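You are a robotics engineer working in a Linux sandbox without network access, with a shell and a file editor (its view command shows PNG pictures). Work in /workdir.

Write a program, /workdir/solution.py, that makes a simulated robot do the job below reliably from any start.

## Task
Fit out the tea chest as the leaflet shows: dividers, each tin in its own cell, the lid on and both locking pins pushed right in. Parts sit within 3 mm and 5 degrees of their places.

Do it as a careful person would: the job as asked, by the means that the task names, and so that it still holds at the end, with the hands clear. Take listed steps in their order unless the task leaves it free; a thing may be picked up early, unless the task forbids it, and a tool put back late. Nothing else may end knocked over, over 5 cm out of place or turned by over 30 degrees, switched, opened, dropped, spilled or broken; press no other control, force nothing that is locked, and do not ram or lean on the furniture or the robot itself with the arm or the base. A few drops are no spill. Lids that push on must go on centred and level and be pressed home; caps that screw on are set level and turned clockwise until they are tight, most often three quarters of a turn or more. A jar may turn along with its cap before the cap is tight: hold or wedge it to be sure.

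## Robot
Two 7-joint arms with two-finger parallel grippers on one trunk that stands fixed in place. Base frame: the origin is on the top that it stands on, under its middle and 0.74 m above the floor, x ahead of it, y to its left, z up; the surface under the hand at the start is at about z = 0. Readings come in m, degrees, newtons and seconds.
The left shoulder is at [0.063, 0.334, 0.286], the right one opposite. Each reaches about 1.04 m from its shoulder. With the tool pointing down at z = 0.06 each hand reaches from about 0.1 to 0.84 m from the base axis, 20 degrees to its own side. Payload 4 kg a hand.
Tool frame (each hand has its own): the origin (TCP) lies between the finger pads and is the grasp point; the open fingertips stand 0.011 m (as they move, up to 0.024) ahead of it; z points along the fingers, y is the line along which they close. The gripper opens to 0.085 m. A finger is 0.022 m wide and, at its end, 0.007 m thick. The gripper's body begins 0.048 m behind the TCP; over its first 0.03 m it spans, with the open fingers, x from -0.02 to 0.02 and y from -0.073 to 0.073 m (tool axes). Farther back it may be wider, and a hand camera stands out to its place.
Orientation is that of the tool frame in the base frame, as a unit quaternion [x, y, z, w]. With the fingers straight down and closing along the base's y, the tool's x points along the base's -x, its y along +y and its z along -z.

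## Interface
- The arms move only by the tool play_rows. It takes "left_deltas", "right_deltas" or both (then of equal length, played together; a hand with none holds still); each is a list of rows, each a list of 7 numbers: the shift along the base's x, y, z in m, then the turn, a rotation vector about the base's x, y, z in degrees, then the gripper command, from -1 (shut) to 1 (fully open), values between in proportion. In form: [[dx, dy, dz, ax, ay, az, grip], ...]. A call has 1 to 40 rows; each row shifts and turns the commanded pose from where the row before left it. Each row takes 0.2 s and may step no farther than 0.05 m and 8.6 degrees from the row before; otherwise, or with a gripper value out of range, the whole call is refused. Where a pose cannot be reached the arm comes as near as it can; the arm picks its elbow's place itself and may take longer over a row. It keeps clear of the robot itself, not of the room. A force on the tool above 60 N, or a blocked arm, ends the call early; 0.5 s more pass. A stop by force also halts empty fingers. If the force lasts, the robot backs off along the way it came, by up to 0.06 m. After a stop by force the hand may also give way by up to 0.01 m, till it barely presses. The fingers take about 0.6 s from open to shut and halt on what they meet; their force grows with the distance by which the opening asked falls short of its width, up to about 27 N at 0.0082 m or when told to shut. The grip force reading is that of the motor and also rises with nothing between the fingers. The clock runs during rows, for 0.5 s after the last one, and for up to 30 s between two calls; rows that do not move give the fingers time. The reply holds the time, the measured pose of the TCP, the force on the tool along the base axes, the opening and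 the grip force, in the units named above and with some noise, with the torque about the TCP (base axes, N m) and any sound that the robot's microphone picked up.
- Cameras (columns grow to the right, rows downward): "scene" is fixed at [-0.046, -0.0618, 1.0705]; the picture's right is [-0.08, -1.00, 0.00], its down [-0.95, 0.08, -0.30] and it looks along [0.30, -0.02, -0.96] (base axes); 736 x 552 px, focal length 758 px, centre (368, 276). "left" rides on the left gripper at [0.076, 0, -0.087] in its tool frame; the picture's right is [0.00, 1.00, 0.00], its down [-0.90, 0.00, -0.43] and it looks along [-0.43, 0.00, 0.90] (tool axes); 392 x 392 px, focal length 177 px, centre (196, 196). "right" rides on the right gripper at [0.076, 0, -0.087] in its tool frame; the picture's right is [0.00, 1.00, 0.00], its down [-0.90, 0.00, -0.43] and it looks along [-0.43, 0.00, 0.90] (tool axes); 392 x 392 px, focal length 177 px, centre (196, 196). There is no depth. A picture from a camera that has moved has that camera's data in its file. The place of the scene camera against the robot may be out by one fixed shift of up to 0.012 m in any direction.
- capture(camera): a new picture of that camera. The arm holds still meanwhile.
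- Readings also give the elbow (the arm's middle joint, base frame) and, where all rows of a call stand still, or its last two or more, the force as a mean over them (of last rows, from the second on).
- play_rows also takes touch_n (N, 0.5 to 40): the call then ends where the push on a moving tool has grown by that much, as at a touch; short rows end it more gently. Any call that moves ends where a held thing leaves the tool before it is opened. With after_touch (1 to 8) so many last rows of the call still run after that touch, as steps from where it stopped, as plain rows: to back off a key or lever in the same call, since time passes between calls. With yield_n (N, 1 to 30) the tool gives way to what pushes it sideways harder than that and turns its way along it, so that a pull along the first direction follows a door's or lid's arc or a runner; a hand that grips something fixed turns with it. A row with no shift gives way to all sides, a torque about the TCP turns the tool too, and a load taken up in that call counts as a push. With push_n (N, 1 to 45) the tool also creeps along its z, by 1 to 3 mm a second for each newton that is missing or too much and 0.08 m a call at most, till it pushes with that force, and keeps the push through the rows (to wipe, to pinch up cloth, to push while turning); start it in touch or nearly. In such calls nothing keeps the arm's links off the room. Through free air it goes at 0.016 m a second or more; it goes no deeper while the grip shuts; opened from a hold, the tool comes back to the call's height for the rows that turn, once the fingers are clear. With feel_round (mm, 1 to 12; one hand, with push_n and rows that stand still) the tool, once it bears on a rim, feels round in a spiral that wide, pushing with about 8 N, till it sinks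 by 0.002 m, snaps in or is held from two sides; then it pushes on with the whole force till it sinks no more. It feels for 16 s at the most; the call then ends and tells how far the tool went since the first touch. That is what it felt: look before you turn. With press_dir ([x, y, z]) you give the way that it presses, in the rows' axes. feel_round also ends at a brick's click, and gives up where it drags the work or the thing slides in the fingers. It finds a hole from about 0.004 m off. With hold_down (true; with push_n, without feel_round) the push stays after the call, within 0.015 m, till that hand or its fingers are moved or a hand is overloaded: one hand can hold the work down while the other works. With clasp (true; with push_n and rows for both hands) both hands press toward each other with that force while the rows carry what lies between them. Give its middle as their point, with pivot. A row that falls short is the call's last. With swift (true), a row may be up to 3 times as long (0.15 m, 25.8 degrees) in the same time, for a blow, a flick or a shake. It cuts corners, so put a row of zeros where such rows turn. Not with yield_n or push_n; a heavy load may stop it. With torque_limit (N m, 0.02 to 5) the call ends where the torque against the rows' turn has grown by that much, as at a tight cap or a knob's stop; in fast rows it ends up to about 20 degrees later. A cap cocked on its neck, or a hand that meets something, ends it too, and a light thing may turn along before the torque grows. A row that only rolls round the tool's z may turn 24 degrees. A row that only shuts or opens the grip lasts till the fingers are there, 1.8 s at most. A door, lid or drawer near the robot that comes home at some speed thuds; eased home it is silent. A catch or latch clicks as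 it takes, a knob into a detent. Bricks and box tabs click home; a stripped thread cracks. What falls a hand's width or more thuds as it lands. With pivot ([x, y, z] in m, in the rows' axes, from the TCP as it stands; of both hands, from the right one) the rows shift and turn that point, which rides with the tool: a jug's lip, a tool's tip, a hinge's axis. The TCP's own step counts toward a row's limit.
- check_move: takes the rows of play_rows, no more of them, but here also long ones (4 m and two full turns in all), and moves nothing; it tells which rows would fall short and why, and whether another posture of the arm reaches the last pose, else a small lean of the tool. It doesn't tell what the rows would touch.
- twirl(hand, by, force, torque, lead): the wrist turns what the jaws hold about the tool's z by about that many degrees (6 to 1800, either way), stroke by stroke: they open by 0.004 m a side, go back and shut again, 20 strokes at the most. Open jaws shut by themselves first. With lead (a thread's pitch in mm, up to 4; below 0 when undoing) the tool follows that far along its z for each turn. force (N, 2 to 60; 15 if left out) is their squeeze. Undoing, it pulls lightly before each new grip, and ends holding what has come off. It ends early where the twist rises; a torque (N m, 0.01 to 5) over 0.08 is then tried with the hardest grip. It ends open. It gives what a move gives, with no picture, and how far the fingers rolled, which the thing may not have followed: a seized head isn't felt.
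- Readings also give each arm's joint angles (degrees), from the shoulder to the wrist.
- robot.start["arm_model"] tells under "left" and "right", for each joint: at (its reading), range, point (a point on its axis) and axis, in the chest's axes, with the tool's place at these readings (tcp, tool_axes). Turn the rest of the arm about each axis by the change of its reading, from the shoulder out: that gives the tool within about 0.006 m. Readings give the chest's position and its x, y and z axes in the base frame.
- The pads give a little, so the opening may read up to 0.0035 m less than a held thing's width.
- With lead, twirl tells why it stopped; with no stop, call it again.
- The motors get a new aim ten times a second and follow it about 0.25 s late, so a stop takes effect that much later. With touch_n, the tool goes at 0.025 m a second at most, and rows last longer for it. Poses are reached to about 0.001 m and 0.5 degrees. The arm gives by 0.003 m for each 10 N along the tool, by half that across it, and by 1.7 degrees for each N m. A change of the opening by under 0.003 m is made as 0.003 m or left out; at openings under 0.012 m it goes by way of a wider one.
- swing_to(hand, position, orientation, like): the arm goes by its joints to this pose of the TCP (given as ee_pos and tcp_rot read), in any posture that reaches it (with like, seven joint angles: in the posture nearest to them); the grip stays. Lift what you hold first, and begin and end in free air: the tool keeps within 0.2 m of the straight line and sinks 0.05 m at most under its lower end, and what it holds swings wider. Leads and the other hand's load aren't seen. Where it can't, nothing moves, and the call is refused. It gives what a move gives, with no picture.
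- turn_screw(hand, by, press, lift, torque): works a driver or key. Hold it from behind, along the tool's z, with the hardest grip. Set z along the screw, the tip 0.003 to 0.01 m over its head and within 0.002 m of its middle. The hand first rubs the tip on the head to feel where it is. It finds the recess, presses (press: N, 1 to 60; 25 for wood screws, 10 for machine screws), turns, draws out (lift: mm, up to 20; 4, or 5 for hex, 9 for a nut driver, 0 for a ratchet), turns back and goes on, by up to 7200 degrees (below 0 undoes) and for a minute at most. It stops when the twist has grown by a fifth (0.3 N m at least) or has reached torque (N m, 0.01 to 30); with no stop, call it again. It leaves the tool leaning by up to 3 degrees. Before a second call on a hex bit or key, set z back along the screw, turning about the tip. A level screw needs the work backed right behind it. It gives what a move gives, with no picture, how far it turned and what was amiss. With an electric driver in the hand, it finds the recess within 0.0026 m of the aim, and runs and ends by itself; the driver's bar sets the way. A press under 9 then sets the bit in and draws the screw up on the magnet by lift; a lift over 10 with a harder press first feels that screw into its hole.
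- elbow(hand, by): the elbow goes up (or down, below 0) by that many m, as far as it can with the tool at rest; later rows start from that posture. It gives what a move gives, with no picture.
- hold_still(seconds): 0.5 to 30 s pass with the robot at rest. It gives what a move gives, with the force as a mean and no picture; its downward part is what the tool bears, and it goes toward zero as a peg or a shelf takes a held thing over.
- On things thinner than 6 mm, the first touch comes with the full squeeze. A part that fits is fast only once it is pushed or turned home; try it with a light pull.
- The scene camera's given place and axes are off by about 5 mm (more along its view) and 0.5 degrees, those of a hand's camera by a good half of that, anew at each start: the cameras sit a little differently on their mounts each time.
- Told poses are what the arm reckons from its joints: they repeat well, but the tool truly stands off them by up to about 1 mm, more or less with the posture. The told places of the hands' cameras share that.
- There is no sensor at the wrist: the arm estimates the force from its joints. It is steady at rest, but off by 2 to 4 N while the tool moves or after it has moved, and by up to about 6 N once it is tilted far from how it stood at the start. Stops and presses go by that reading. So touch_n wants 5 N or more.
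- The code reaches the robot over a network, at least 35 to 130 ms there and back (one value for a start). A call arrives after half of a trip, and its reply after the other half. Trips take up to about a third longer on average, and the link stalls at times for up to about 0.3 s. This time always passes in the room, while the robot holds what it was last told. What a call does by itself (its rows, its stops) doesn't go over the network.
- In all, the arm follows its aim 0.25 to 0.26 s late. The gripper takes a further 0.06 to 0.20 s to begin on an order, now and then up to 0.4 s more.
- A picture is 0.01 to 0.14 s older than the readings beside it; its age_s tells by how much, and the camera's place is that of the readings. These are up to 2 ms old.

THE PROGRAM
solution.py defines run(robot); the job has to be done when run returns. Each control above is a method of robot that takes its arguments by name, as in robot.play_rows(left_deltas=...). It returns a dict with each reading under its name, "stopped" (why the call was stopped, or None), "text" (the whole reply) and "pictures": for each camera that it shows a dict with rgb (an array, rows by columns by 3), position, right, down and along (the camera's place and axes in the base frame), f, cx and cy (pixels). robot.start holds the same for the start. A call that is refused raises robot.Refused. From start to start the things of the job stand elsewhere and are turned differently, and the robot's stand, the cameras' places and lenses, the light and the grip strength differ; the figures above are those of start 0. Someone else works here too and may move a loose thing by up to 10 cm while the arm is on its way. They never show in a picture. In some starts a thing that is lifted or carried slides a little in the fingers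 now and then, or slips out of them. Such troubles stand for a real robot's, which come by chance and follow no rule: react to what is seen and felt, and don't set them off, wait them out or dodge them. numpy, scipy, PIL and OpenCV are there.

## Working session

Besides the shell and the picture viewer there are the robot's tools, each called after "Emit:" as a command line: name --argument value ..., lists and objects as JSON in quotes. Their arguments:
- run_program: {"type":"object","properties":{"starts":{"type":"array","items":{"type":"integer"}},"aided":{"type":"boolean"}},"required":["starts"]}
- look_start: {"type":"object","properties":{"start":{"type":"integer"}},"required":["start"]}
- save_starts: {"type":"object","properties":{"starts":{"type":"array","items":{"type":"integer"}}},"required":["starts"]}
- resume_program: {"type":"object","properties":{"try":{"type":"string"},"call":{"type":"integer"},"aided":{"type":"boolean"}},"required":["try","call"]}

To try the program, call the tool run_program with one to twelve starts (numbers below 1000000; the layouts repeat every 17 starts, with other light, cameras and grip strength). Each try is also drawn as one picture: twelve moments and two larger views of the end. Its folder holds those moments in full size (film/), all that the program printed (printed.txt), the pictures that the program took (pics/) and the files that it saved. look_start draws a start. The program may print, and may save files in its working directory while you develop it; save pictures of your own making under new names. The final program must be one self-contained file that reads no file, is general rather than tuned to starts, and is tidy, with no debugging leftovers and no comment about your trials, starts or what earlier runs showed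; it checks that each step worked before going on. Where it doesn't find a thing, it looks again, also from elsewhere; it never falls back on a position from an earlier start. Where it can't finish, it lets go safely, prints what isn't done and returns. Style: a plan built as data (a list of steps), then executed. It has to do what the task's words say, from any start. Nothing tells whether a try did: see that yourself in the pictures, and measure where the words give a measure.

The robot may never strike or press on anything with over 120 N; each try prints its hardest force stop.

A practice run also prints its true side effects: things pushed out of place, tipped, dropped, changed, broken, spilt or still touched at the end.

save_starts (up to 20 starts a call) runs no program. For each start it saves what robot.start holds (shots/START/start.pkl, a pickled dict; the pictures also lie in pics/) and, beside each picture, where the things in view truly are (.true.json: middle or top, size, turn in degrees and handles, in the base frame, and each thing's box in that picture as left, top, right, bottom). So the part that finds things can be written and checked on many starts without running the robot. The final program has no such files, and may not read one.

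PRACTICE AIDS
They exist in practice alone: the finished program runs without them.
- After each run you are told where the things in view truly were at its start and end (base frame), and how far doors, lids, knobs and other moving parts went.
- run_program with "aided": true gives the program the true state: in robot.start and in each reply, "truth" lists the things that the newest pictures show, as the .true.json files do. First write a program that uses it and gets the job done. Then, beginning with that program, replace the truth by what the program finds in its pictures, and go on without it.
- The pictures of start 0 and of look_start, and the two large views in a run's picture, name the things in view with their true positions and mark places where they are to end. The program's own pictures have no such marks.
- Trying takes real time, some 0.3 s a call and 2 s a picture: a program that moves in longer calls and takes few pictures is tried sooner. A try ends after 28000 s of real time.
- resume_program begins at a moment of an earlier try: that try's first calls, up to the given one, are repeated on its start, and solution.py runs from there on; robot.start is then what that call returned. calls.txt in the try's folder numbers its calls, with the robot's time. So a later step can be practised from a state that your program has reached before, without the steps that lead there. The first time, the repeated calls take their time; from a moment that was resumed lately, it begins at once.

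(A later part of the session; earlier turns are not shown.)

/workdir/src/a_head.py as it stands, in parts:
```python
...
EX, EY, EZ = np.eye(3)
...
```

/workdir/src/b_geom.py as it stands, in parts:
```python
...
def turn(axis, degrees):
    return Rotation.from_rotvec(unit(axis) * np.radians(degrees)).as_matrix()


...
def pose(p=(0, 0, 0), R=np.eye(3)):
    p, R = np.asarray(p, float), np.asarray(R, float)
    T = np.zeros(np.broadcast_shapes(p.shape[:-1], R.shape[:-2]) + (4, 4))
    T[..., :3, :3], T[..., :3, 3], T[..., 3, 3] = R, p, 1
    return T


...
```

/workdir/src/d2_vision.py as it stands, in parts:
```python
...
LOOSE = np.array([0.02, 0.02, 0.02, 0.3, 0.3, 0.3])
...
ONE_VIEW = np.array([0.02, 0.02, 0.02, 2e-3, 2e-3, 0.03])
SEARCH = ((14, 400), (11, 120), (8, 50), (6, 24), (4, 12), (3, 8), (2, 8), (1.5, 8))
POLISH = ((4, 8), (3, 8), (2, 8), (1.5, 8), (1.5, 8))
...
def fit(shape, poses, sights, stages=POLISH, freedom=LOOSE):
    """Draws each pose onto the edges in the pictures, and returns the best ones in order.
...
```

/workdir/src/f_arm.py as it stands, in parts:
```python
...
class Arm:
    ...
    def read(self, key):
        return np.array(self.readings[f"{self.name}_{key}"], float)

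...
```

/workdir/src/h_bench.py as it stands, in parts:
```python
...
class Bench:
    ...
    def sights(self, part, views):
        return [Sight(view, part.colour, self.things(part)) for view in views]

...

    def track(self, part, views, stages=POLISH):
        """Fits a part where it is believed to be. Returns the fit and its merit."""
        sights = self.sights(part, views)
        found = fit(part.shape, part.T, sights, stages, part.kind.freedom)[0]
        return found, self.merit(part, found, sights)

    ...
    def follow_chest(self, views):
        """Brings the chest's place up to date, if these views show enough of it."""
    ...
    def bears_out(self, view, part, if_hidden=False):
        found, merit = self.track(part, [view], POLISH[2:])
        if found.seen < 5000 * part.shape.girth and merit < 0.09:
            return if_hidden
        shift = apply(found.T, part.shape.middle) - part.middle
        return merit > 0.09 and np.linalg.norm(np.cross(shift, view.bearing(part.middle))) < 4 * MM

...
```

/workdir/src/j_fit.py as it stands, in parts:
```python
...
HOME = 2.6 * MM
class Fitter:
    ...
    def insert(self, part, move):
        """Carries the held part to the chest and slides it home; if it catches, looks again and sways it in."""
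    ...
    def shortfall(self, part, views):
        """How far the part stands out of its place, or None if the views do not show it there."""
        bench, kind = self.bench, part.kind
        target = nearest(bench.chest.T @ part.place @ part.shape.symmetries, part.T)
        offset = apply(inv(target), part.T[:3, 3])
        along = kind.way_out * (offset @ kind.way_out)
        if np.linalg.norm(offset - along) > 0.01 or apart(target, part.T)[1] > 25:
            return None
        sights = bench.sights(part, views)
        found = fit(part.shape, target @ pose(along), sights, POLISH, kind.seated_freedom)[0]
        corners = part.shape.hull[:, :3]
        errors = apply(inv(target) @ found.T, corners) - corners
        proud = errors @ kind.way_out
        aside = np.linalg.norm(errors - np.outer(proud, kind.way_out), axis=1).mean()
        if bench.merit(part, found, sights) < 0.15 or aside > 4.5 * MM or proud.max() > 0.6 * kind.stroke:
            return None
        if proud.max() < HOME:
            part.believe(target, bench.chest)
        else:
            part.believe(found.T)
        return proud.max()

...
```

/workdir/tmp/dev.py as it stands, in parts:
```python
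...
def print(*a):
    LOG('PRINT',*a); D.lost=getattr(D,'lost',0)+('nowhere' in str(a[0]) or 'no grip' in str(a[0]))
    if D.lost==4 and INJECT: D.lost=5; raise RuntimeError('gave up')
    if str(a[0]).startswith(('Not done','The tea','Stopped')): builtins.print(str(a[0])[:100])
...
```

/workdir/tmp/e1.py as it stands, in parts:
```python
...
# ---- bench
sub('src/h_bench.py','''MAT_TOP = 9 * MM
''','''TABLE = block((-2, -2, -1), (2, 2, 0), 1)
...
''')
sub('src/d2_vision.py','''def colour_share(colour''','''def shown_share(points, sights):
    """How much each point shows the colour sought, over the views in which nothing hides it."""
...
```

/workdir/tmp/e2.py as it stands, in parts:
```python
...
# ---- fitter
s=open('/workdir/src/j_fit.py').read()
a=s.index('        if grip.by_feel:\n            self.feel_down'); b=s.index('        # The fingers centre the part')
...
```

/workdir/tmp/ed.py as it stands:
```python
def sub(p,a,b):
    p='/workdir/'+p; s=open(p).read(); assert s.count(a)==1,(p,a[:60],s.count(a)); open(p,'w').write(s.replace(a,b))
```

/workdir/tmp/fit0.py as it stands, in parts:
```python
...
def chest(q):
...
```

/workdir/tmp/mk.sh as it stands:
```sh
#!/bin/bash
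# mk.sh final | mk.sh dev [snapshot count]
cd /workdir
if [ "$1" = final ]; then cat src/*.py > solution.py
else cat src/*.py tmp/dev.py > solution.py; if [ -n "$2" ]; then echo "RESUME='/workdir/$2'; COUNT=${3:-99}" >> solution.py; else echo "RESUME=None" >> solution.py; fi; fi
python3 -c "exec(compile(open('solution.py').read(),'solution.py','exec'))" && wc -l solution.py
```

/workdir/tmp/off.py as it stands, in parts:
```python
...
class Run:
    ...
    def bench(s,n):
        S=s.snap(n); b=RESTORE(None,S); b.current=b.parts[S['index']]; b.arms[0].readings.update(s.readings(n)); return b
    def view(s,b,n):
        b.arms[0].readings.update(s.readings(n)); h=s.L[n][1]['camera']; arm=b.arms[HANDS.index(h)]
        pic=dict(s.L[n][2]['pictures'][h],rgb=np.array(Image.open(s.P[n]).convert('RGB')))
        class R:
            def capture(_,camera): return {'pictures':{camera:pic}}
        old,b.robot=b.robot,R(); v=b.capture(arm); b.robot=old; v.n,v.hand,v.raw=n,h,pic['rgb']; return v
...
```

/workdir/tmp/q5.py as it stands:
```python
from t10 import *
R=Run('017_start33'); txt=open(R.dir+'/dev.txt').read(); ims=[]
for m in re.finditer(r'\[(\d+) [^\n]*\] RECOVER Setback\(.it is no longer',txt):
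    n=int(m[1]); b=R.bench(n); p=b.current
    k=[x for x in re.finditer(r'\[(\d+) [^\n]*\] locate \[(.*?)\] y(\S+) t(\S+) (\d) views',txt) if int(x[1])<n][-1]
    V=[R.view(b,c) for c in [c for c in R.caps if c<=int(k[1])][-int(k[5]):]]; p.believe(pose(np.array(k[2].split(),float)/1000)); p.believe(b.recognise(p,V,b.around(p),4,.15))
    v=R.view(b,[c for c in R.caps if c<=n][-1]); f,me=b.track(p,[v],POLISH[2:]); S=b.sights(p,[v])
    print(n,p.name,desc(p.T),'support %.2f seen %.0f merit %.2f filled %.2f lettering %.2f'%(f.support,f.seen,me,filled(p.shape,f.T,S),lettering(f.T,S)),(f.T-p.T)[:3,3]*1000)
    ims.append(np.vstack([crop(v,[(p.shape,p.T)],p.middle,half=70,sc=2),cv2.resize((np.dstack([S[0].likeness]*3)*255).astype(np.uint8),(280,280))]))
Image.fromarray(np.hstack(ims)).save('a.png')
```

View /workdir/tmp/a.png

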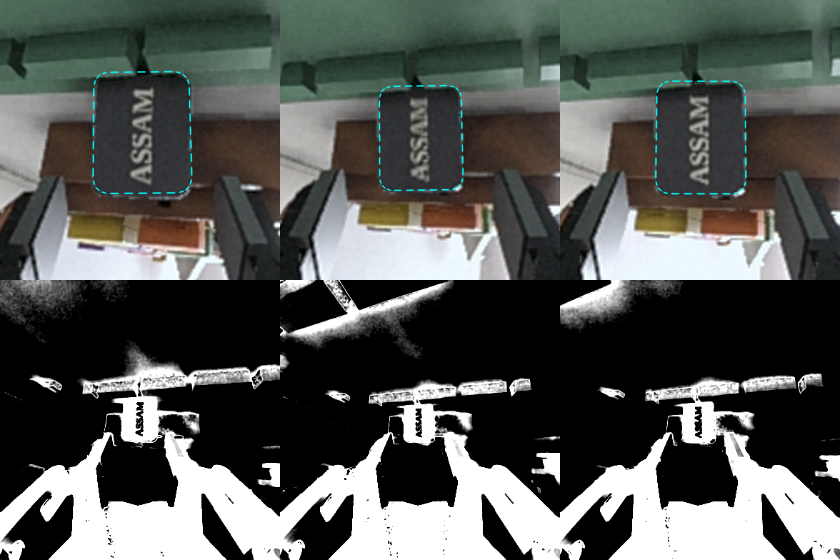

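```bash
cd /workdir && python3 - <<'EOF'
import sys; sys.path.insert(0,'/workdir/tmp')
from ed import sub
sub('src/d2_vision.py','SEARCH = (','HARDLY_TURNED = np.array([0.02, 0.02, 0.02, 0.025, 0.025, 0.025])\nSEARCH = (')
sub('src/h_bench.py','def track(self, part, views, stages=POLISH):','def track(self, part, views, stages=POLISH, freedom=LOOSE):')
sub('src/h_bench.py','sights, stages, part.kind.freedom)[0]\n        return found, self.merit','sights, stages, np.minimum(freedom, part.kind.freedom))[0]\n        return found, self.merit')
sub('src/h_bench.py','self.track(part, [view], POLISH[2:])','self.track(part, [view], POLISH[2:], HARDLY_TURNED)')
EOF
cd tmp; sed -i 's/b.track(p,\[v\],POLISH\[2:\])/b.track(p,[v],POLISH[2:],HARDLY_TURNED)/' q5.py; python3 q5.py; cat > q6.py <<'EOF'
from t10 import *
o=[]
for run in ['014_start%d'%i for i in (1,2,4,7,8,9,12,14)]+['017_start%d'%i for i in (20,23,27,28,33)]:
    R=Run(run); txt=open(R.dir+'/dev.txt').read()
    for m in re.finditer(r'\[(\d+) [^\n]*\] confirm True',txt):
        n=int(m[1]); b=R.bench(n-1); p=b.current
        if not p.kind.way_up: continue
        V=[R.view(b,c) for c in [c for c in R.caps if c<=n][-2:]]; b.follow_chest(V); S=b.sights(p,V)
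        T=fit(p.shape,b.chest.T@p.place,S,POLISH)[0].T
        o.append((p.name,run,p.kind.way_up(T,S),p.kind.way_up(T@pose(R=turn(EX,180)),S)))
for k in ('tin','divider'):
    a=np.array([x[2:] for x in o if k in x[0]]); print(k,len(a)); print(np.percentile(a,[0,5,25,50,75,95,100],axis=0).T)
    print(sorted([(round(x[2],2),x[0],x[1][4:]) for x in o if k in x[0]])[:5])
EOF
python3 q6.py
```

```text
512 black tin [ 336.38 -309.76   31.08] y-78.1 t78.4 support 0.44 seen 204 merit 0.37 filled 0.71 lettering 0.84 [-0.35  1.02  0.66]
526 black tin [ 336.2  -309.47   31.59] y-87.9 t78.2 support 0.45 seen 174 merit 0.38 filled 0.72 lettering 0.79 [0.32 1.15 0.85]
540 black tin [ 336.14 -309.94   30.82] y-91.5 t77.3 support 0.47 seen 187 merit 0.39 filled 0.71 lettering 0.83 [0.46 2.03 0.7 ]
tin 113
[[ 0.35  0.43  0.63  0.71  0.78  0.88  0.91]
 [-0.91 -0.82 -0.64 -0.51 -0.39 -0.11 -0.  ]]
[(np.float64(0.35), 'yellow tin', 'start12'), (np.float64(0.35), 'yellow tin', 'start27'), (np.float64(0.35), 'yellow tin', 'start7'), (np.float64(0.36), 'yellow tin', 'start20'), (np.float64(0.37), 'yellow tin', 'start23')]
divider 49
[[ 0.1   0.1   0.1   0.23  0.5   0.96  0.99]
 [-0.79 -0.76 -0.28 -0.01  0.1   0.1   0.1 ]]
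[(np.float64(0.1), 'left short divider', 'start1'), (np.float64(0.1), 'left short divider', 'start12'), (np.float64(0.1), 'left short divider', 'start14'), (np.float64(0.1), 'left short divider', 'start2'), (np.float64(0.1), 'left short divider', 'start20')]
```

```bash
cd /workdir && python3 - <<'EOF'
import sys; sys.path.insert(0,'/workdir/tmp')
from ed import sub
sub('src/j_fit.py','''            return None
        if proud.max() < HOME:''','''            return None
        if kind.way_up and kind.way_up(found.T, sights) < 0:
            return None
        if proud.max() < HOME:''')
EOF
tmp/mk.sh dev; echo "INJECT={'divider':.6,'lid':.3,'pin':.95,'tin':0}; ONLY=['divider','lid',' pin']" >> solution.py
```

```text
2530 solution.py
```

Emit:
run_program --starts '[39,42,44,45,49,50,51,54]' --aided true

```text
start 39: the program ran to its end; ended at 967 s after 466 calls; force stops 0; side effects: none; picture: runs/018_start39/film.png
truly, at the start (base frame, m): long divider middle [0.251, -0.105, 0.029], turned -88.0 degrees; short divider middle [0.341, -0.102, 0.029], turned -88.0 degrees; long divider middle [0.296, -0.104, 0.029], turned -88.0 degrees; short divider middle [0.386, -0.1, 0.029], turned -88.0 degrees; red tea tin middle [0.441, -0.187, 0.041], turned 32.0 degrees; blue tea tin middle [0.332, 0.326, 0.041], turned -91.0 degrees; yellow tea tin middle [0.332, -0.227, 0.041], turned 143.0 degrees; green tea tin middle [0.267, 0.346, 0.041], turned -91.0 degrees; black tea tin middle [0.239, -0.247, 0.041], turned -53.0 degrees; orange tea tin middle [0.16, 0.334, 0.032], turned 20.0 degrees; purple tea tin middle [0.464, 0.282, 0.038], turned 117.0 degrees; white tea tin middle [0.094, 0.473, 0.032], turned 101.0 degrees; pink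 tea tin middle [0.397, 0.325, 0.041], turned -91.0 degrees; chest lid middle [0.404, 0.47, 0.044], turned -91.0 degrees; locking pin middle [0.44, -0.066, 0.019], turned 92.0 degrees; locking pin middle [0.442, -0.124, 0.019], turned -88.0 degrees
truly, at the end (base frame, m): red tea tin middle [0.441, -0.187, 0.041], turned 32.0 degrees; blue tea tin middle [0.332, 0.326, 0.041], turned -91.0 degrees; yellow tea tin middle [0.332, -0.227, 0.041], turned 142.0 degrees; green tea tin middle [0.267, 0.346, 0.041], turned -91.0 degrees; black tea tin middle [0.239, -0.247, 0.041], turned -53.0 degrees; orange tea tin middle [0.16, 0.334, 0.032], turned 20.0 degrees; purple tea tin middle [0.464, 0.282, 0.038], turned 117.0 degrees; white tea tin middle [0.094, 0.473, 0.032], turned 101.0 degrees; pink tea tin middle [0.397, 0.325, 0.041], turned -91.0 degrees; chest lid middle [0.334, 0.126, 0.075], turned 90.0 degrees; locking pin middle [0.334, 0.03, 0.048], turned -88.0 degrees; locking pin middle [0.335, 0.222, 0.048], turned 90.0 degrees; tea chest middle [0.334, 0.125, 0.029], turned -90.0 degrees; cutting board middle [0.348, -0.147, 0.011], turned -88.0 degrees; leaflet middle [0.613, 0.112, 0.133], turned -93.0 degrees; cruet stand middle [0.614, -0.253, 0.043], turned -89.0 degrees
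ba+ fr+ le+ ri+ li+ le+ ri+
calls 466 t 967 cpu 85 rss 323 real 1189

start 42: the program ran to its end; ended at 3087 s after 1295 calls; force stops 1, the hardest at 60 N; side effects: none; picture: runs/018_start42/film.png
truly, at the start (base frame, m): long divider middle [0.163, -0.311, 0.029], turned -92.0 degrees; short divider middle [0.253, -0.314, 0.029], turned -92.0 degrees; long divider middle [0.208, -0.312, 0.029], turned -92.0 degrees; short divider middle [0.298, -0.315, 0.029], turned -92.0 degrees; red tea tin middle [0.363, -0.399, 0.041], turned 33.0 degrees; blue tea tin middle [0.224, 0.105, 0.041], turned -90.0 degrees; yellow tea tin middle [0.22, -0.491, 0.041], turned -88.0 degrees; green tea tin middle [0.146, 0.126, 0.041], turned -169.0 degrees; black tea tin middle [0.156, -0.438, 0.041], turned -146.0 degrees; orange tea tin middle [0.068, 0.221, 0.019], turned -80.0 degrees; purple tea tin middle [0.405, 0.112, 0.034], turned -70.0 degrees; white tea tin middle [0.001, 0.211, 0.032], turned -22.0 degrees; pink tea tin middle [0.294, 0.047, 0.035], turned 179.0 degrees; chest lid middle [0.294, 0.25, 0.044], turned -90.0 degrees; locking pin middle [0.354, -0.285, 0.019], turned 88.0 degrees; locking pin middle [0.352, -0.343, 0.019], turned -92.0 degrees
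truly, at the end (base frame, m): red tea tin middle [0.363, -0.399, 0.041], turned 33.0 degrees; blue tea tin middle [0.202, 0.128, 0.041], turned -98.0 degrees; yellow tea tin middle [0.221, -0.491, 0.041], turned -88.0 degrees; green tea tin middle [0.146, 0.126, 0.041], turned -169.0 degrees; black tea tin middle [0.156, -0.439, 0.041], turned -146.0 degrees; orange tea tin middle [0.068, 0.221, 0.019], turned -80.0 degrees; purple tea tin middle [0.409, 0.11, 0.035], turned -74.0 degrees; white tea tin middle [0.001, 0.211, 0.032], turned -22.0 degrees; chest lid middle [0.233, -0.089, 0.075], turned -90.0 degrees; locking pin middle [0.234, 0.006, 0.048], turned 90.0 degrees; tea chest middle [0.234, -0.088, 0.029], turned -90.0 degrees; cutting board middle [0.257, -0.359, 0.011], turned -92.0 degrees; leaflet middle [0.519, -0.075, 0.133], turned -90.0 degrees
", line 2353, in fit_in
    print(f"{part.name}: {trouble}")
    ~~~~~^^^^^^^^^^^^^^^^^^^^^^^^^^^
  File "solution.py", line 2507, in print
    if D.lost==4 and INJECT: D.lost=5; raise RuntimeError('gave up')
                                       ^^^^^^^^^^^^^^^^^^^^^^^^^^^^^
RuntimeError: gave up

calls 1294 t 3087 cpu 493 rss 354 real 3172

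start 44: the program ran to its end; ended at 1259 s after 595 calls; force stops 0; side effects: none; picture: runs/018_start44/film.png
truly, at the start (base frame, m): long divider middle [0.268, -0.092, 0.029], turned -92.0 degrees; short divider middle [0.358, -0.095, 0.029], turned -92.0 degrees; long divider middle [0.313, -0.093, 0.029], turned -92.0 degrees; short divider middle [0.403, -0.097, 0.029], turned -92.0 degrees; red tea tin middle [0.45, -0.204, 0.041], turned 169.0 degrees; blue tea tin middle [0.324, 0.305, 0.041], turned -90.0 degrees; yellow tea tin middle [0.353, -0.238, 0.041], turned -92.0 degrees; green tea tin middle [0.23, 0.321, 0.041], turned 149.0 degrees; black tea tin middle [0.091, -0.205, 0.032], turned 167.0 degrees; orange tea tin middle [0.268, 0.405, 0.041], turned 14.0 degrees; purple tea tin middle [0.454, 0.305, 0.041], turned -90.0 degrees; white tea tin middle [0.205, 0.501, 0.036], turned 174.0 degrees; pink tea tin middle [0.389, 0.305, 0.041], turned -90.0 degrees; chest lid middle [0.394, 0.45, 0.044], turned -90.0 degrees; locking pin middle [0.46, -0.067, 0.019], turned 88.0 degrees; locking pin middle [0.457, -0.125, 0.019], turned -92.0 degrees
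truly, at the end (base frame, m): blue tea tin middle [0.322, 0.306, 0.041], turned -90.0 degrees; green tea tin middle [0.23, 0.321, 0.041], turned 149.0 degrees; black tea tin middle [0.091, -0.205, 0.032], turned 167.0 degrees; orange tea tin middle [0.268, 0.405, 0.041], turned 14.0 degrees; purple tea tin middle [0.459, 0.311, 0.041], turned -88.0 degrees; white tea tin middle [0.205, 0.501, 0.036], turned 175.0 degrees; pink tea tin middle [0.394, 0.318, 0.041], turned -88.0 degrees; chest lid middle [0.334, 0.125, 0.075], turned 90.0 degrees; locking pin middle [0.335, 0.03, 0.048], turned -90.0 degrees; tea chest middle [0.334, 0.124, 0.029], turned -90.0 degrees; cutting board middle [0.362, -0.14, 0.011], turned -92.0 degrees; leaflet middle [0.622, 0.116, 0.133], turned -88.0 degrees; cutting board middle [0.354, 0.41, 0.005], turned -90.0 degrees; cruet stand middle [0.626, -0.271, 0.043], turned -80.0 degrees
ba+ fr+ le+ ri+ li+ le+ ri+
calls 592 t 1259 cpu 125 rss 396 real 1455

start 45: the program ran to its end; ended at 1816 s after 716 calls; force stops 1, the hardest at 60 N; side effects: none; picture: runs/018_start45/film.png
truly, at the start (base frame, m): long divider middle [0.241, -0.197, 0.029], turned -90.0 degrees; short divider middle [0.331, -0.198, 0.029], turned -90.0 degrees; long divider middle [0.286, -0.198, 0.029], turned -90.0 degrees; short divider middle [0.376, -0.198, 0.029], turned -90.0 degrees; red tea tin middle [0.427, -0.314, 0.041], turned 99.0 degrees; blue tea tin middle [0.324, 0.205, 0.041], turned -90.0 degrees; yellow tea tin middle [0.331, -0.325, 0.041], turned -130.0 degrees; green tea tin middle [0.167, 0.245, 0.032], turned 92.0 degrees; black tea tin middle [0.241, -0.326, 0.041], turned 127.0 degrees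; orange tea tin middle [0.197, 0.345, 0.032], turned -32.0 degrees; purple tea tin middle [0.476, 0.202, 0.041], turned -62.0 degrees; white tea tin middle [0.257, 0.459, 0.038], turned 121.0 degrees; pink tea tin middle [0.389, 0.205, 0.041], turned -90.0 degrees; chest lid middle [0.408, 0.383, 0.044], turned -112.0 degrees; locking pin middle [0.431, -0.167, 0.019], turned 90.0 degrees; locking pin middle [0.43, -0.224, 0.019], turned -90.0 degrees
truly, at the end (base frame, m): red tea tin middle [0.427, -0.314, 0.041], turned 99.0 degrees; blue tea tin middle [0.324, 0.205, 0.041], turned -90.0 degrees; yellow tea tin middle [0.331, -0.325, 0.041], turned -130.0 degrees; green tea tin middle [0.167, 0.245, 0.032], turned 92.0 degrees; black tea tin middle [0.241, -0.326, 0.041], turned 127.0 degrees; orange tea tin middle [0.197, 0.345, 0.032], turned -32.0 degrees; purple tea tin middle [0.476, 0.202, 0.041], turned -62.0 degrees; white tea tin middle [0.257, 0.459, 0.038], turned 121.0 degrees; pink tea tin middle [0.389, 0.205, 0.041], turned -90.0 degrees; chest lid middle [0.335, 0.024, 0.075], turned -90.0 degrees; locking pin middle [0.335, 0.12, 0.048], turned 89.0 degrees; locking pin middle [0.506, -0.058, 0.006], turned -4.0 degrees; tea chest middle [0.334, 0.025, 0.029], turned -90.0 degrees; cutting board middle [0.335, -0.243, 0.011], turned -90.0 degrees
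", line 2353, in fit_in
    print(f"{part.name}: {trouble}")
    ~~~~~^^^^^^^^^^^^^^^^^^^^^^^^^^^
  File "solution.py", line 2507, in print
    if D.lost==4 and INJECT: D.lost=5; raise RuntimeError('gave up')
                                       ^^^^^^^^^^^^^^^^^^^^^^^^^^^^^
RuntimeError: gave up

calls 715 t 1816 cpu 417 rss 373 real 2121

start 49: the program ran to its end; ended at 1784 s after 884 calls; force stops 0; side effects: none; picture: runs/018_start49/film.png
truly, at the start (base frame, m): long divider middle [0.218, -0.375, 0.029], turned -86.0 degrees; short divider middle [0.308, -0.369, 0.029], turned -86.0 degrees; long divider middle [0.263, -0.372, 0.029], turned -86.0 degrees; short divider middle [0.353, -0.365, 0.029], turned -86.0 degrees; red tea tin middle [0.448, -0.589, 0.019], turned -144.0 degrees; blue tea tin middle [0.275, 0.045, 0.041], turned -91.0 degrees; yellow tea tin middle [0.344, -0.517, 0.041], turned 90.0 degrees; green tea tin middle [0.133, 0.097, 0.019], turned -124.0 degrees; orange tea tin middle [0.101, 0.146, 0.032], turned -128.0 degrees; purple tea tin middle [0.405, 0.042, 0.041], turned -91.0 degrees; pink tea tin middle [0.34, 0.044, 0.041], turned -91.0 degrees; chest lid middle [0.348, 0.188, 0.044], turned -91.0 degrees; locking pin middle [0.405, -0.33, 0.019], turned 94.0 degrees; locking pin middle [0.409, -0.387, 0.019], turned -86.0 degrees; leaflet middle [0.57, -0.109, 0.133], turned -91.0 degrees; tea chest middle [0.284, -0.125, 0.029], turned -90.0 degrees
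truly, at the end (base frame, m): red tea tin middle [0.448, -0.589, 0.019], turned -144.0 degrees; blue tea tin middle [0.275, 0.045, 0.041], turned -91.0 degrees; yellow tea tin middle [0.344, -0.517, 0.041], turned 90.0 degrees; green tea tin middle [0.133, 0.097, 0.019], turned -124.0 degrees; orange tea tin middle [0.101, 0.146, 0.032], turned -128.0 degrees; purple tea tin middle [0.405, 0.042, 0.041], turned -91.0 degrees; pink tea tin middle [0.34, 0.044, 0.041], turned -91.0 degrees; chest lid middle [0.284, -0.124, 0.075], turned -90.0 degrees; locking pin middle [0.285, -0.219, 0.048], turned -89.0 degrees; tea chest middle [0.284, -0.125, 0.029], turned -90.0 degrees; cutting board middle [0.316, -0.413, 0.011], turned -86.0 degrees; leaflet middle [0.57, -0.109, 0.133], turned -91.0 degrees; cutting board middle [0.307, 0.149, 0.005], turned -91.0 degrees
ba+ fr+ le+ ri+ li+ leFAIL ri+
calls 879 t 1784 cpu 169 rss 322 real 1969

start 50: the program ran to its end; ended at 1828 s after 850 calls; force stops 0; side effects: none; picture: runs/018_start50/film.png
truly, at the start (base frame, m): long divider middle [0.237, -0.411, 0.029], turned -89.0 degrees; short divider middle [0.327, -0.41, 0.029], turned -89.0 degrees; long divider middle [0.282, -0.41, 0.029], turned -89.0 degrees; short divider middle [0.372, -0.409, 0.029], turned -89.0 degrees; red tea tin middle [0.421, -0.575, 0.041], turned 120.0 degrees; blue tea tin middle [0.333, -0.044, 0.038], turned -103.0 degrees; yellow tea tin middle [0.309, -0.587, 0.041], turned 179.0 degrees; green tea tin middle [0.131, 0.042, 0.032], turned -127.0 degrees; black tea tin middle [0.182, -0.514, 0.035], turned 79.0 degrees; orange tea tin middle [0.145, 0.116, 0.032], turned -13.0 degrees; purple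 tea tin middle [0.484, 0.02, 0.041], turned 81.0 degrees; white tea tin middle [0.137, 0.212, 0.032], turned -98.0 degrees; pink tea tin middle [0.409, 0.01, 0.041], turned -92.0 degrees; chest lid middle [0.418, 0.155, 0.044], turned -92.0 degrees; locking pin middle [0.427, -0.376, 0.019], turned 91.0 degrees; locking pin middle [0.428, -0.434, 0.019], turned -89.0 degrees
truly, at the end (base frame, m): red tea tin middle [0.421, -0.575, 0.041], turned 120.0 degrees; blue tea tin middle [0.333, -0.037, 0.038], turned -98.0 degrees; yellow tea tin middle [0.309, -0.587, 0.041], turned 179.0 degrees; green tea tin middle [0.131, 0.042, 0.032], turned -127.0 degrees; black tea tin middle [0.182, -0.514, 0.035], turned 79.0 degrees; orange tea tin middle [0.145, 0.116, 0.032], turned -13.0 degrees; purple tea tin middle [0.484, 0.02, 0.041], turned 81.0 degrees; white tea tin middle [0.137, 0.212, 0.032], turned -98.0 degrees; pink tea tin middle [0.409, 0.01, 0.041], turned -92.0 degrees; chest lid middle [0.333, -0.172, 0.075], turned -91.0 degrees; locking pin middle [0.204, -0.024, 0.006], turned -45.0 degrees; locking pin middle [0.333, -0.267, 0.048], turned -90.0 degrees; tea chest middle [0.333, -0.172, 0.029], turned -91.0 degrees; cutting board middle [0.333, -0.455, 0.011], turned -89.0 degrees; leaflet middle [0.625, -0.173, 0.133], turned -89.0 degrees; cutting board middle [0.377, 0.116, 0.005], turned -92.0 degrees
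ba+ fr+ le+ ri+ li+ leFAIL ri+
calls 848 t 1828 cpu 187 rss 324 real 2006

start 51: the program ran to its end; ended at 1288 s after 638 calls; force stops 0; side effects: none; picture: runs/018_start51/film.png
truly, at the start (base frame, m): long divider middle [0.214, -0.365, 0.029], turned -89.0 degrees; short divider middle [0.304, -0.364, 0.029], turned -89.0 degrees; long divider middle [0.259, -0.364, 0.029], turned -89.0 degrees; short divider middle [0.349, -0.363, 0.029], turned -89.0 degrees; red tea tin middle [0.379, -0.478, 0.041], turned -53.0 degrees; blue tea tin middle [0.3, 0.005, 0.019], turned 2.0 degrees; yellow tea tin middle [0.309, -0.476, 0.041], turned 170.0 degrees; green tea tin middle [0.116, 0.064, 0.032], turned -15.0 degrees; black tea tin middle [0.068, -0.452, 0.032], turned 83.0 degrees; orange tea tin middle [0.065, 0.132, 0.032], turned 180.0 degrees; purple tea tin middle [0.421, 0.072, 0.041], turned -88.0 degrees; white tea tin middle [0.085, 0.225, 0.032], turned -60.0 degrees; pink tea tin middle [0.356, 0.069, 0.041], turned -88.0 degrees; chest lid middle [0.356, 0.214, 0.044], turned -88.0 degrees; locking pin middle [0.403, -0.33, 0.019], turned 91.0 degrees; locking pin middle [0.404, -0.388, 0.019], turned -89.0 degrees
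truly, at the end (base frame, m): red tea tin middle [0.379, -0.478, 0.041], turned -53.0 degrees; blue tea tin middle [0.3, 0.005, 0.019], turned 3.0 degrees; yellow tea tin middle [0.309, -0.476, 0.041], turned 170.0 degrees; green tea tin middle [0.116, 0.064, 0.032], turned -15.0 degrees; black tea tin middle [0.068, -0.452, 0.032], turned 83.0 degrees; orange tea tin middle [0.065, 0.132, 0.032], turned 180.0 degrees; purple tea tin middle [0.409, 0.071, 0.041], turned -110.0 degrees; white tea tin middle [0.085, 0.225, 0.032], turned -60.0 degrees; pink tea tin middle [0.356, 0.069, 0.041], turned -88.0 degrees; chest lid middle [0.284, -0.124, 0.075], turned -90.0 degrees; locking pin middle [0.284, -0.029, 0.048], turned 90.0 degrees; locking pin middle [0.284, -0.22, 0.048], turned -90.0 degrees; tea chest middle [0.284, -0.125, 0.029], turned -90.0 degrees; leaflet middle [0.568, -0.093, 0.133], turned -90.0 degrees; cutting board middle [0.309, -0.408, 0.011], turned -89.0 degrees; cutting board middle [0.317, 0.173, 0.005], turned -88.0 degrees
ba+ fr+ le+ ri+ li+ le+ ri+
calls 638 t 1288 cpu 92 rss 315 real 1469

start 54: the program ran to its end; ended at 3402 s after 1442 calls; force stops 0; side effects: none; picture: runs/018_start54/film.png
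truly, at the start (base frame, m): long divider middle [0.27, -0.424, 0.029], turned -91.0 degrees; short divider middle [0.36, -0.426, 0.029], turned -91.0 degrees; long divider middle [0.315, -0.425, 0.029], turned -91.0 degrees; short divider middle [0.405, -0.427, 0.029], turned -91.0 degrees; red tea tin middle [0.437, -0.571, 0.041], turned -91.0 degrees; blue tea tin middle [0.324, 0.005, 0.041], turned -90.0 degrees; yellow tea tin middle [0.338, -0.592, 0.041], turned -73.0 degrees; green tea tin middle [0.231, 0.042, 0.041], turned -90.0 degrees; black tea tin middle [0.059, -0.512, 0.032], turned -38.0 degrees; orange tea tin middle [0.09, 0.02, 0.032], turned 120.0 degrees; purple tea tin middle [0.476, 0.005, 0.041], turned -94.0 degrees; white tea tin middle [0.166, 0.174, 0.019], turned -76.0 degrees; pink tea tin middle [0.389, 0.005, 0.041], turned -90.0 degrees; chest lid middle [0.394, 0.15, 0.044], turned -90.0 degrees; locking pin middle [0.461, -0.397, 0.019], turned 89.0 degrees; locking pin middle [0.459, -0.454, 0.019], turned -91.0 degrees
truly, at the end (base frame, m): red tea tin middle [0.437, -0.571, 0.041], turned -91.0 degrees; blue tea tin middle [0.324, 0.005, 0.041], turned -90.0 degrees; yellow tea tin middle [0.338, -0.592, 0.041], turned -73.0 degrees; green tea tin middle [0.231, 0.042, 0.041], turned -90.0 degrees; black tea tin middle [0.059, -0.512, 0.032], turned -38.0 degrees; orange tea tin middle [0.09, 0.02, 0.032], turned 120.0 degrees; purple tea tin middle [0.476, 0.005, 0.041], turned -94.0 degrees; white tea tin middle [0.166, 0.174, 0.019], turned -76.0 degrees; pink tea tin middle [0.389, 0.005, 0.041], turned -90.0 degrees; chest lid middle [0.334, -0.176, 0.075], turned -90.0 degrees; locking pin middle [0.334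, -0.08, 0.048], turned 90.0 degrees; locking pin middle [0.558, 0.043, 0.006], turned -41.0 degrees; tea chest middle [0.334, -0.175, 0.029], turned -90.0 degrees; cutting board middle [0.364, -0.471, 0.011], turned -91.0 degrees
", line 2353, in fit_in
    print(f"{part.name}: {trouble}")
    ~~~~~^^^^^^^^^^^^^^^^^^^^^^^^^^^
  File "solution.py", line 2507, in print
    if D.lost==4 and INJECT: D.lost=5; raise RuntimeError('gave up')
                                       ^^^^^^^^^^^^^^^^^^^^^^^^^^^^^
RuntimeError: gave up

calls 1442 t 3402 cpu 675 rss 400 real 3445
```

```bash
cd /workdir/tmp && python3 t6.py 018_start{39,42,44,45,49,50,51,54} 2>&1 | cut -c1-460
```

```text
## 018_start39 chest [333.9 125.2   0. ] y-
  67 back long : DROP@93[251,-105,54]t1 > OK
  148 left short : DROP@168[379,48,78]t0 > OK
  249 lid : DROP@263[403,470,68]t0 > press > OK
  314 left pin : DROP@332[449,28,6]t1 > OK
  376 right pin : DROP@396[357,-16,15]t5 > aside > DROP@419[168,45,6]t168 > OK
## 018_start42 chest [234.  -75.4   0. ] y-
  70 back long : HO > DROP@90[349,72,11]t90 > drag*3 > HO > OK
  271 front long : DROP@291[209,-312,55]t0 > DROP@316[208,-313,54]t0 > OK
  360 left short : DROP@384[269,-205,6]t77 > HO > fingers shut to 31.5 > drag*2 > HO > OK
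  560 lid : DROP@577[305,164,73]t24 > OK
  629 left pin : aside > DROP@649[449,140,6]t3 > DROP@712[232,69,10]t159 > caught*3 > it does not go > OK
  804 right pin : nowhere to be seen > no two views of*2 > nowhere to be seen*3
## 018_start44 chest [333.5 124.9   0. ] y0
  67 back long : DROP@94[314,-94,54]t1 > OK
  143 left short : DROP@162[374,-71,21]t91 > HO > DROP@192[334,-45,23]t90 > HO > OK
  258 right short : DROP@278[335,96,74]t1 > OK
  323 lid : DROP@340[376,213,101]t5 > OK
  412 left pin : DROP@430[459,-32,15]t3 > aside > OK
  498 right pin : DROP@519[278,-28,15]t2 > aside > OK
## 018_start45 chest [333.7  25.7   0. ] y-
  106 front long : DROP@135? > OK
  182 right short : DROP@200? > OK
  248 left pin : DROP@265[436,-52,6]t3 > no longer where it > DROP@345[481,106,6]t3 > no grip reaches it*2 > aside > DROP@518[86,182,6]t14 > OK
  568 right pin : aside > right hand met something > aside > fingertips did not find > aside > fingertips did not find > no grip reaches it*2
## 018_start49 chest [ 284.1 -125.3    0. ]
  68 back long : DROP@87[262,-254,20]t0 > OK
  127 front long : DROP@148[264,-365,29]t10 > OK
  309 left pin : aside > DROP@325[369,-294,15]t179 > aside > DROP@353[256,-201,89]t179 > aside*16 > FAIL
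  783 right pin : DROP@804[255,-236,6]t37 > aside > OK
## 018_start50 chest [ 333.9 -175.1    0. ]
  106 front long : DROP@131[294,-206,42]t91 > HO > fingers shut to 28.4 > HO > OK
  247 right short : SLIP@262[370,-378,29]t9 > DROP@283[346,-370,23]t90 > HO > OK
  386 left pin : aside > SLIP@402[450,-260,6]t117 > aside > DROP@426[236,-22,6]t111 > aside > fingertips did not find > aside > fingertips did not find > aside > fingertips did not find > aside > fingertips did not find > aside > fingertips did not find > aside > fingertips did not find > aside > fingertips did not find > aside > fingertips did not find > aside*4 > no longer where it > aside*2 > DROP@727[221,-17,6]t1 > aside*2 > FAIL
  785 right pin : aside > DROP@803[375,-392,15]t162 > OK
## 018_start51 chest [ 283.4 -125.1    0. ]
  67 back long : DROP@86[294,-175,65]t28 > OK
  167 left short : DROP@187[321,-264,8]t110 > drag > HO > fingertips did not find > HO > fingertips did not find > HO > fingertips did not find > HO > no longer where it > HO > OK
  377 right short : DROP@402? > OK
  412 lid : DROP@430[383,130,62]t12 > OK
  477 left pin : DROP@494[397,-347,15]t67 > OK
  536 right pin : no longer where it > DROP@572[308,-254,6]t152 > aside > OK
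## 018_start54 chest [ 334.2 -174.4    0. ]
  68 back long : SLIP@83[265,-434,23]t90 > aside > DROP@103[232,-527,11]t93 > HO > OK
  163 front long : DROP@190? > OK
  199 left short : DROP@216[379,-349,54]t1 > OK
  292 lid : DROP@318[335,-175,75]t0 > OK
  329 left pin : DROP@347[423,-175,6]t2 > aside > SLIP@397[426,-43,6]t166 > DROP@419[395,-38,6]t55 > aside > OK
  495 right pin : aside > DROP@512[441,-230,6]t16 > aside > SLIP@573[534,154,6]t30 > DROP@597[558,43,6]t52 > no two views of*4 > nowhere to be seen > no two views of > nowhere to be seen*2 > no two views of > nowhere to be seen
```

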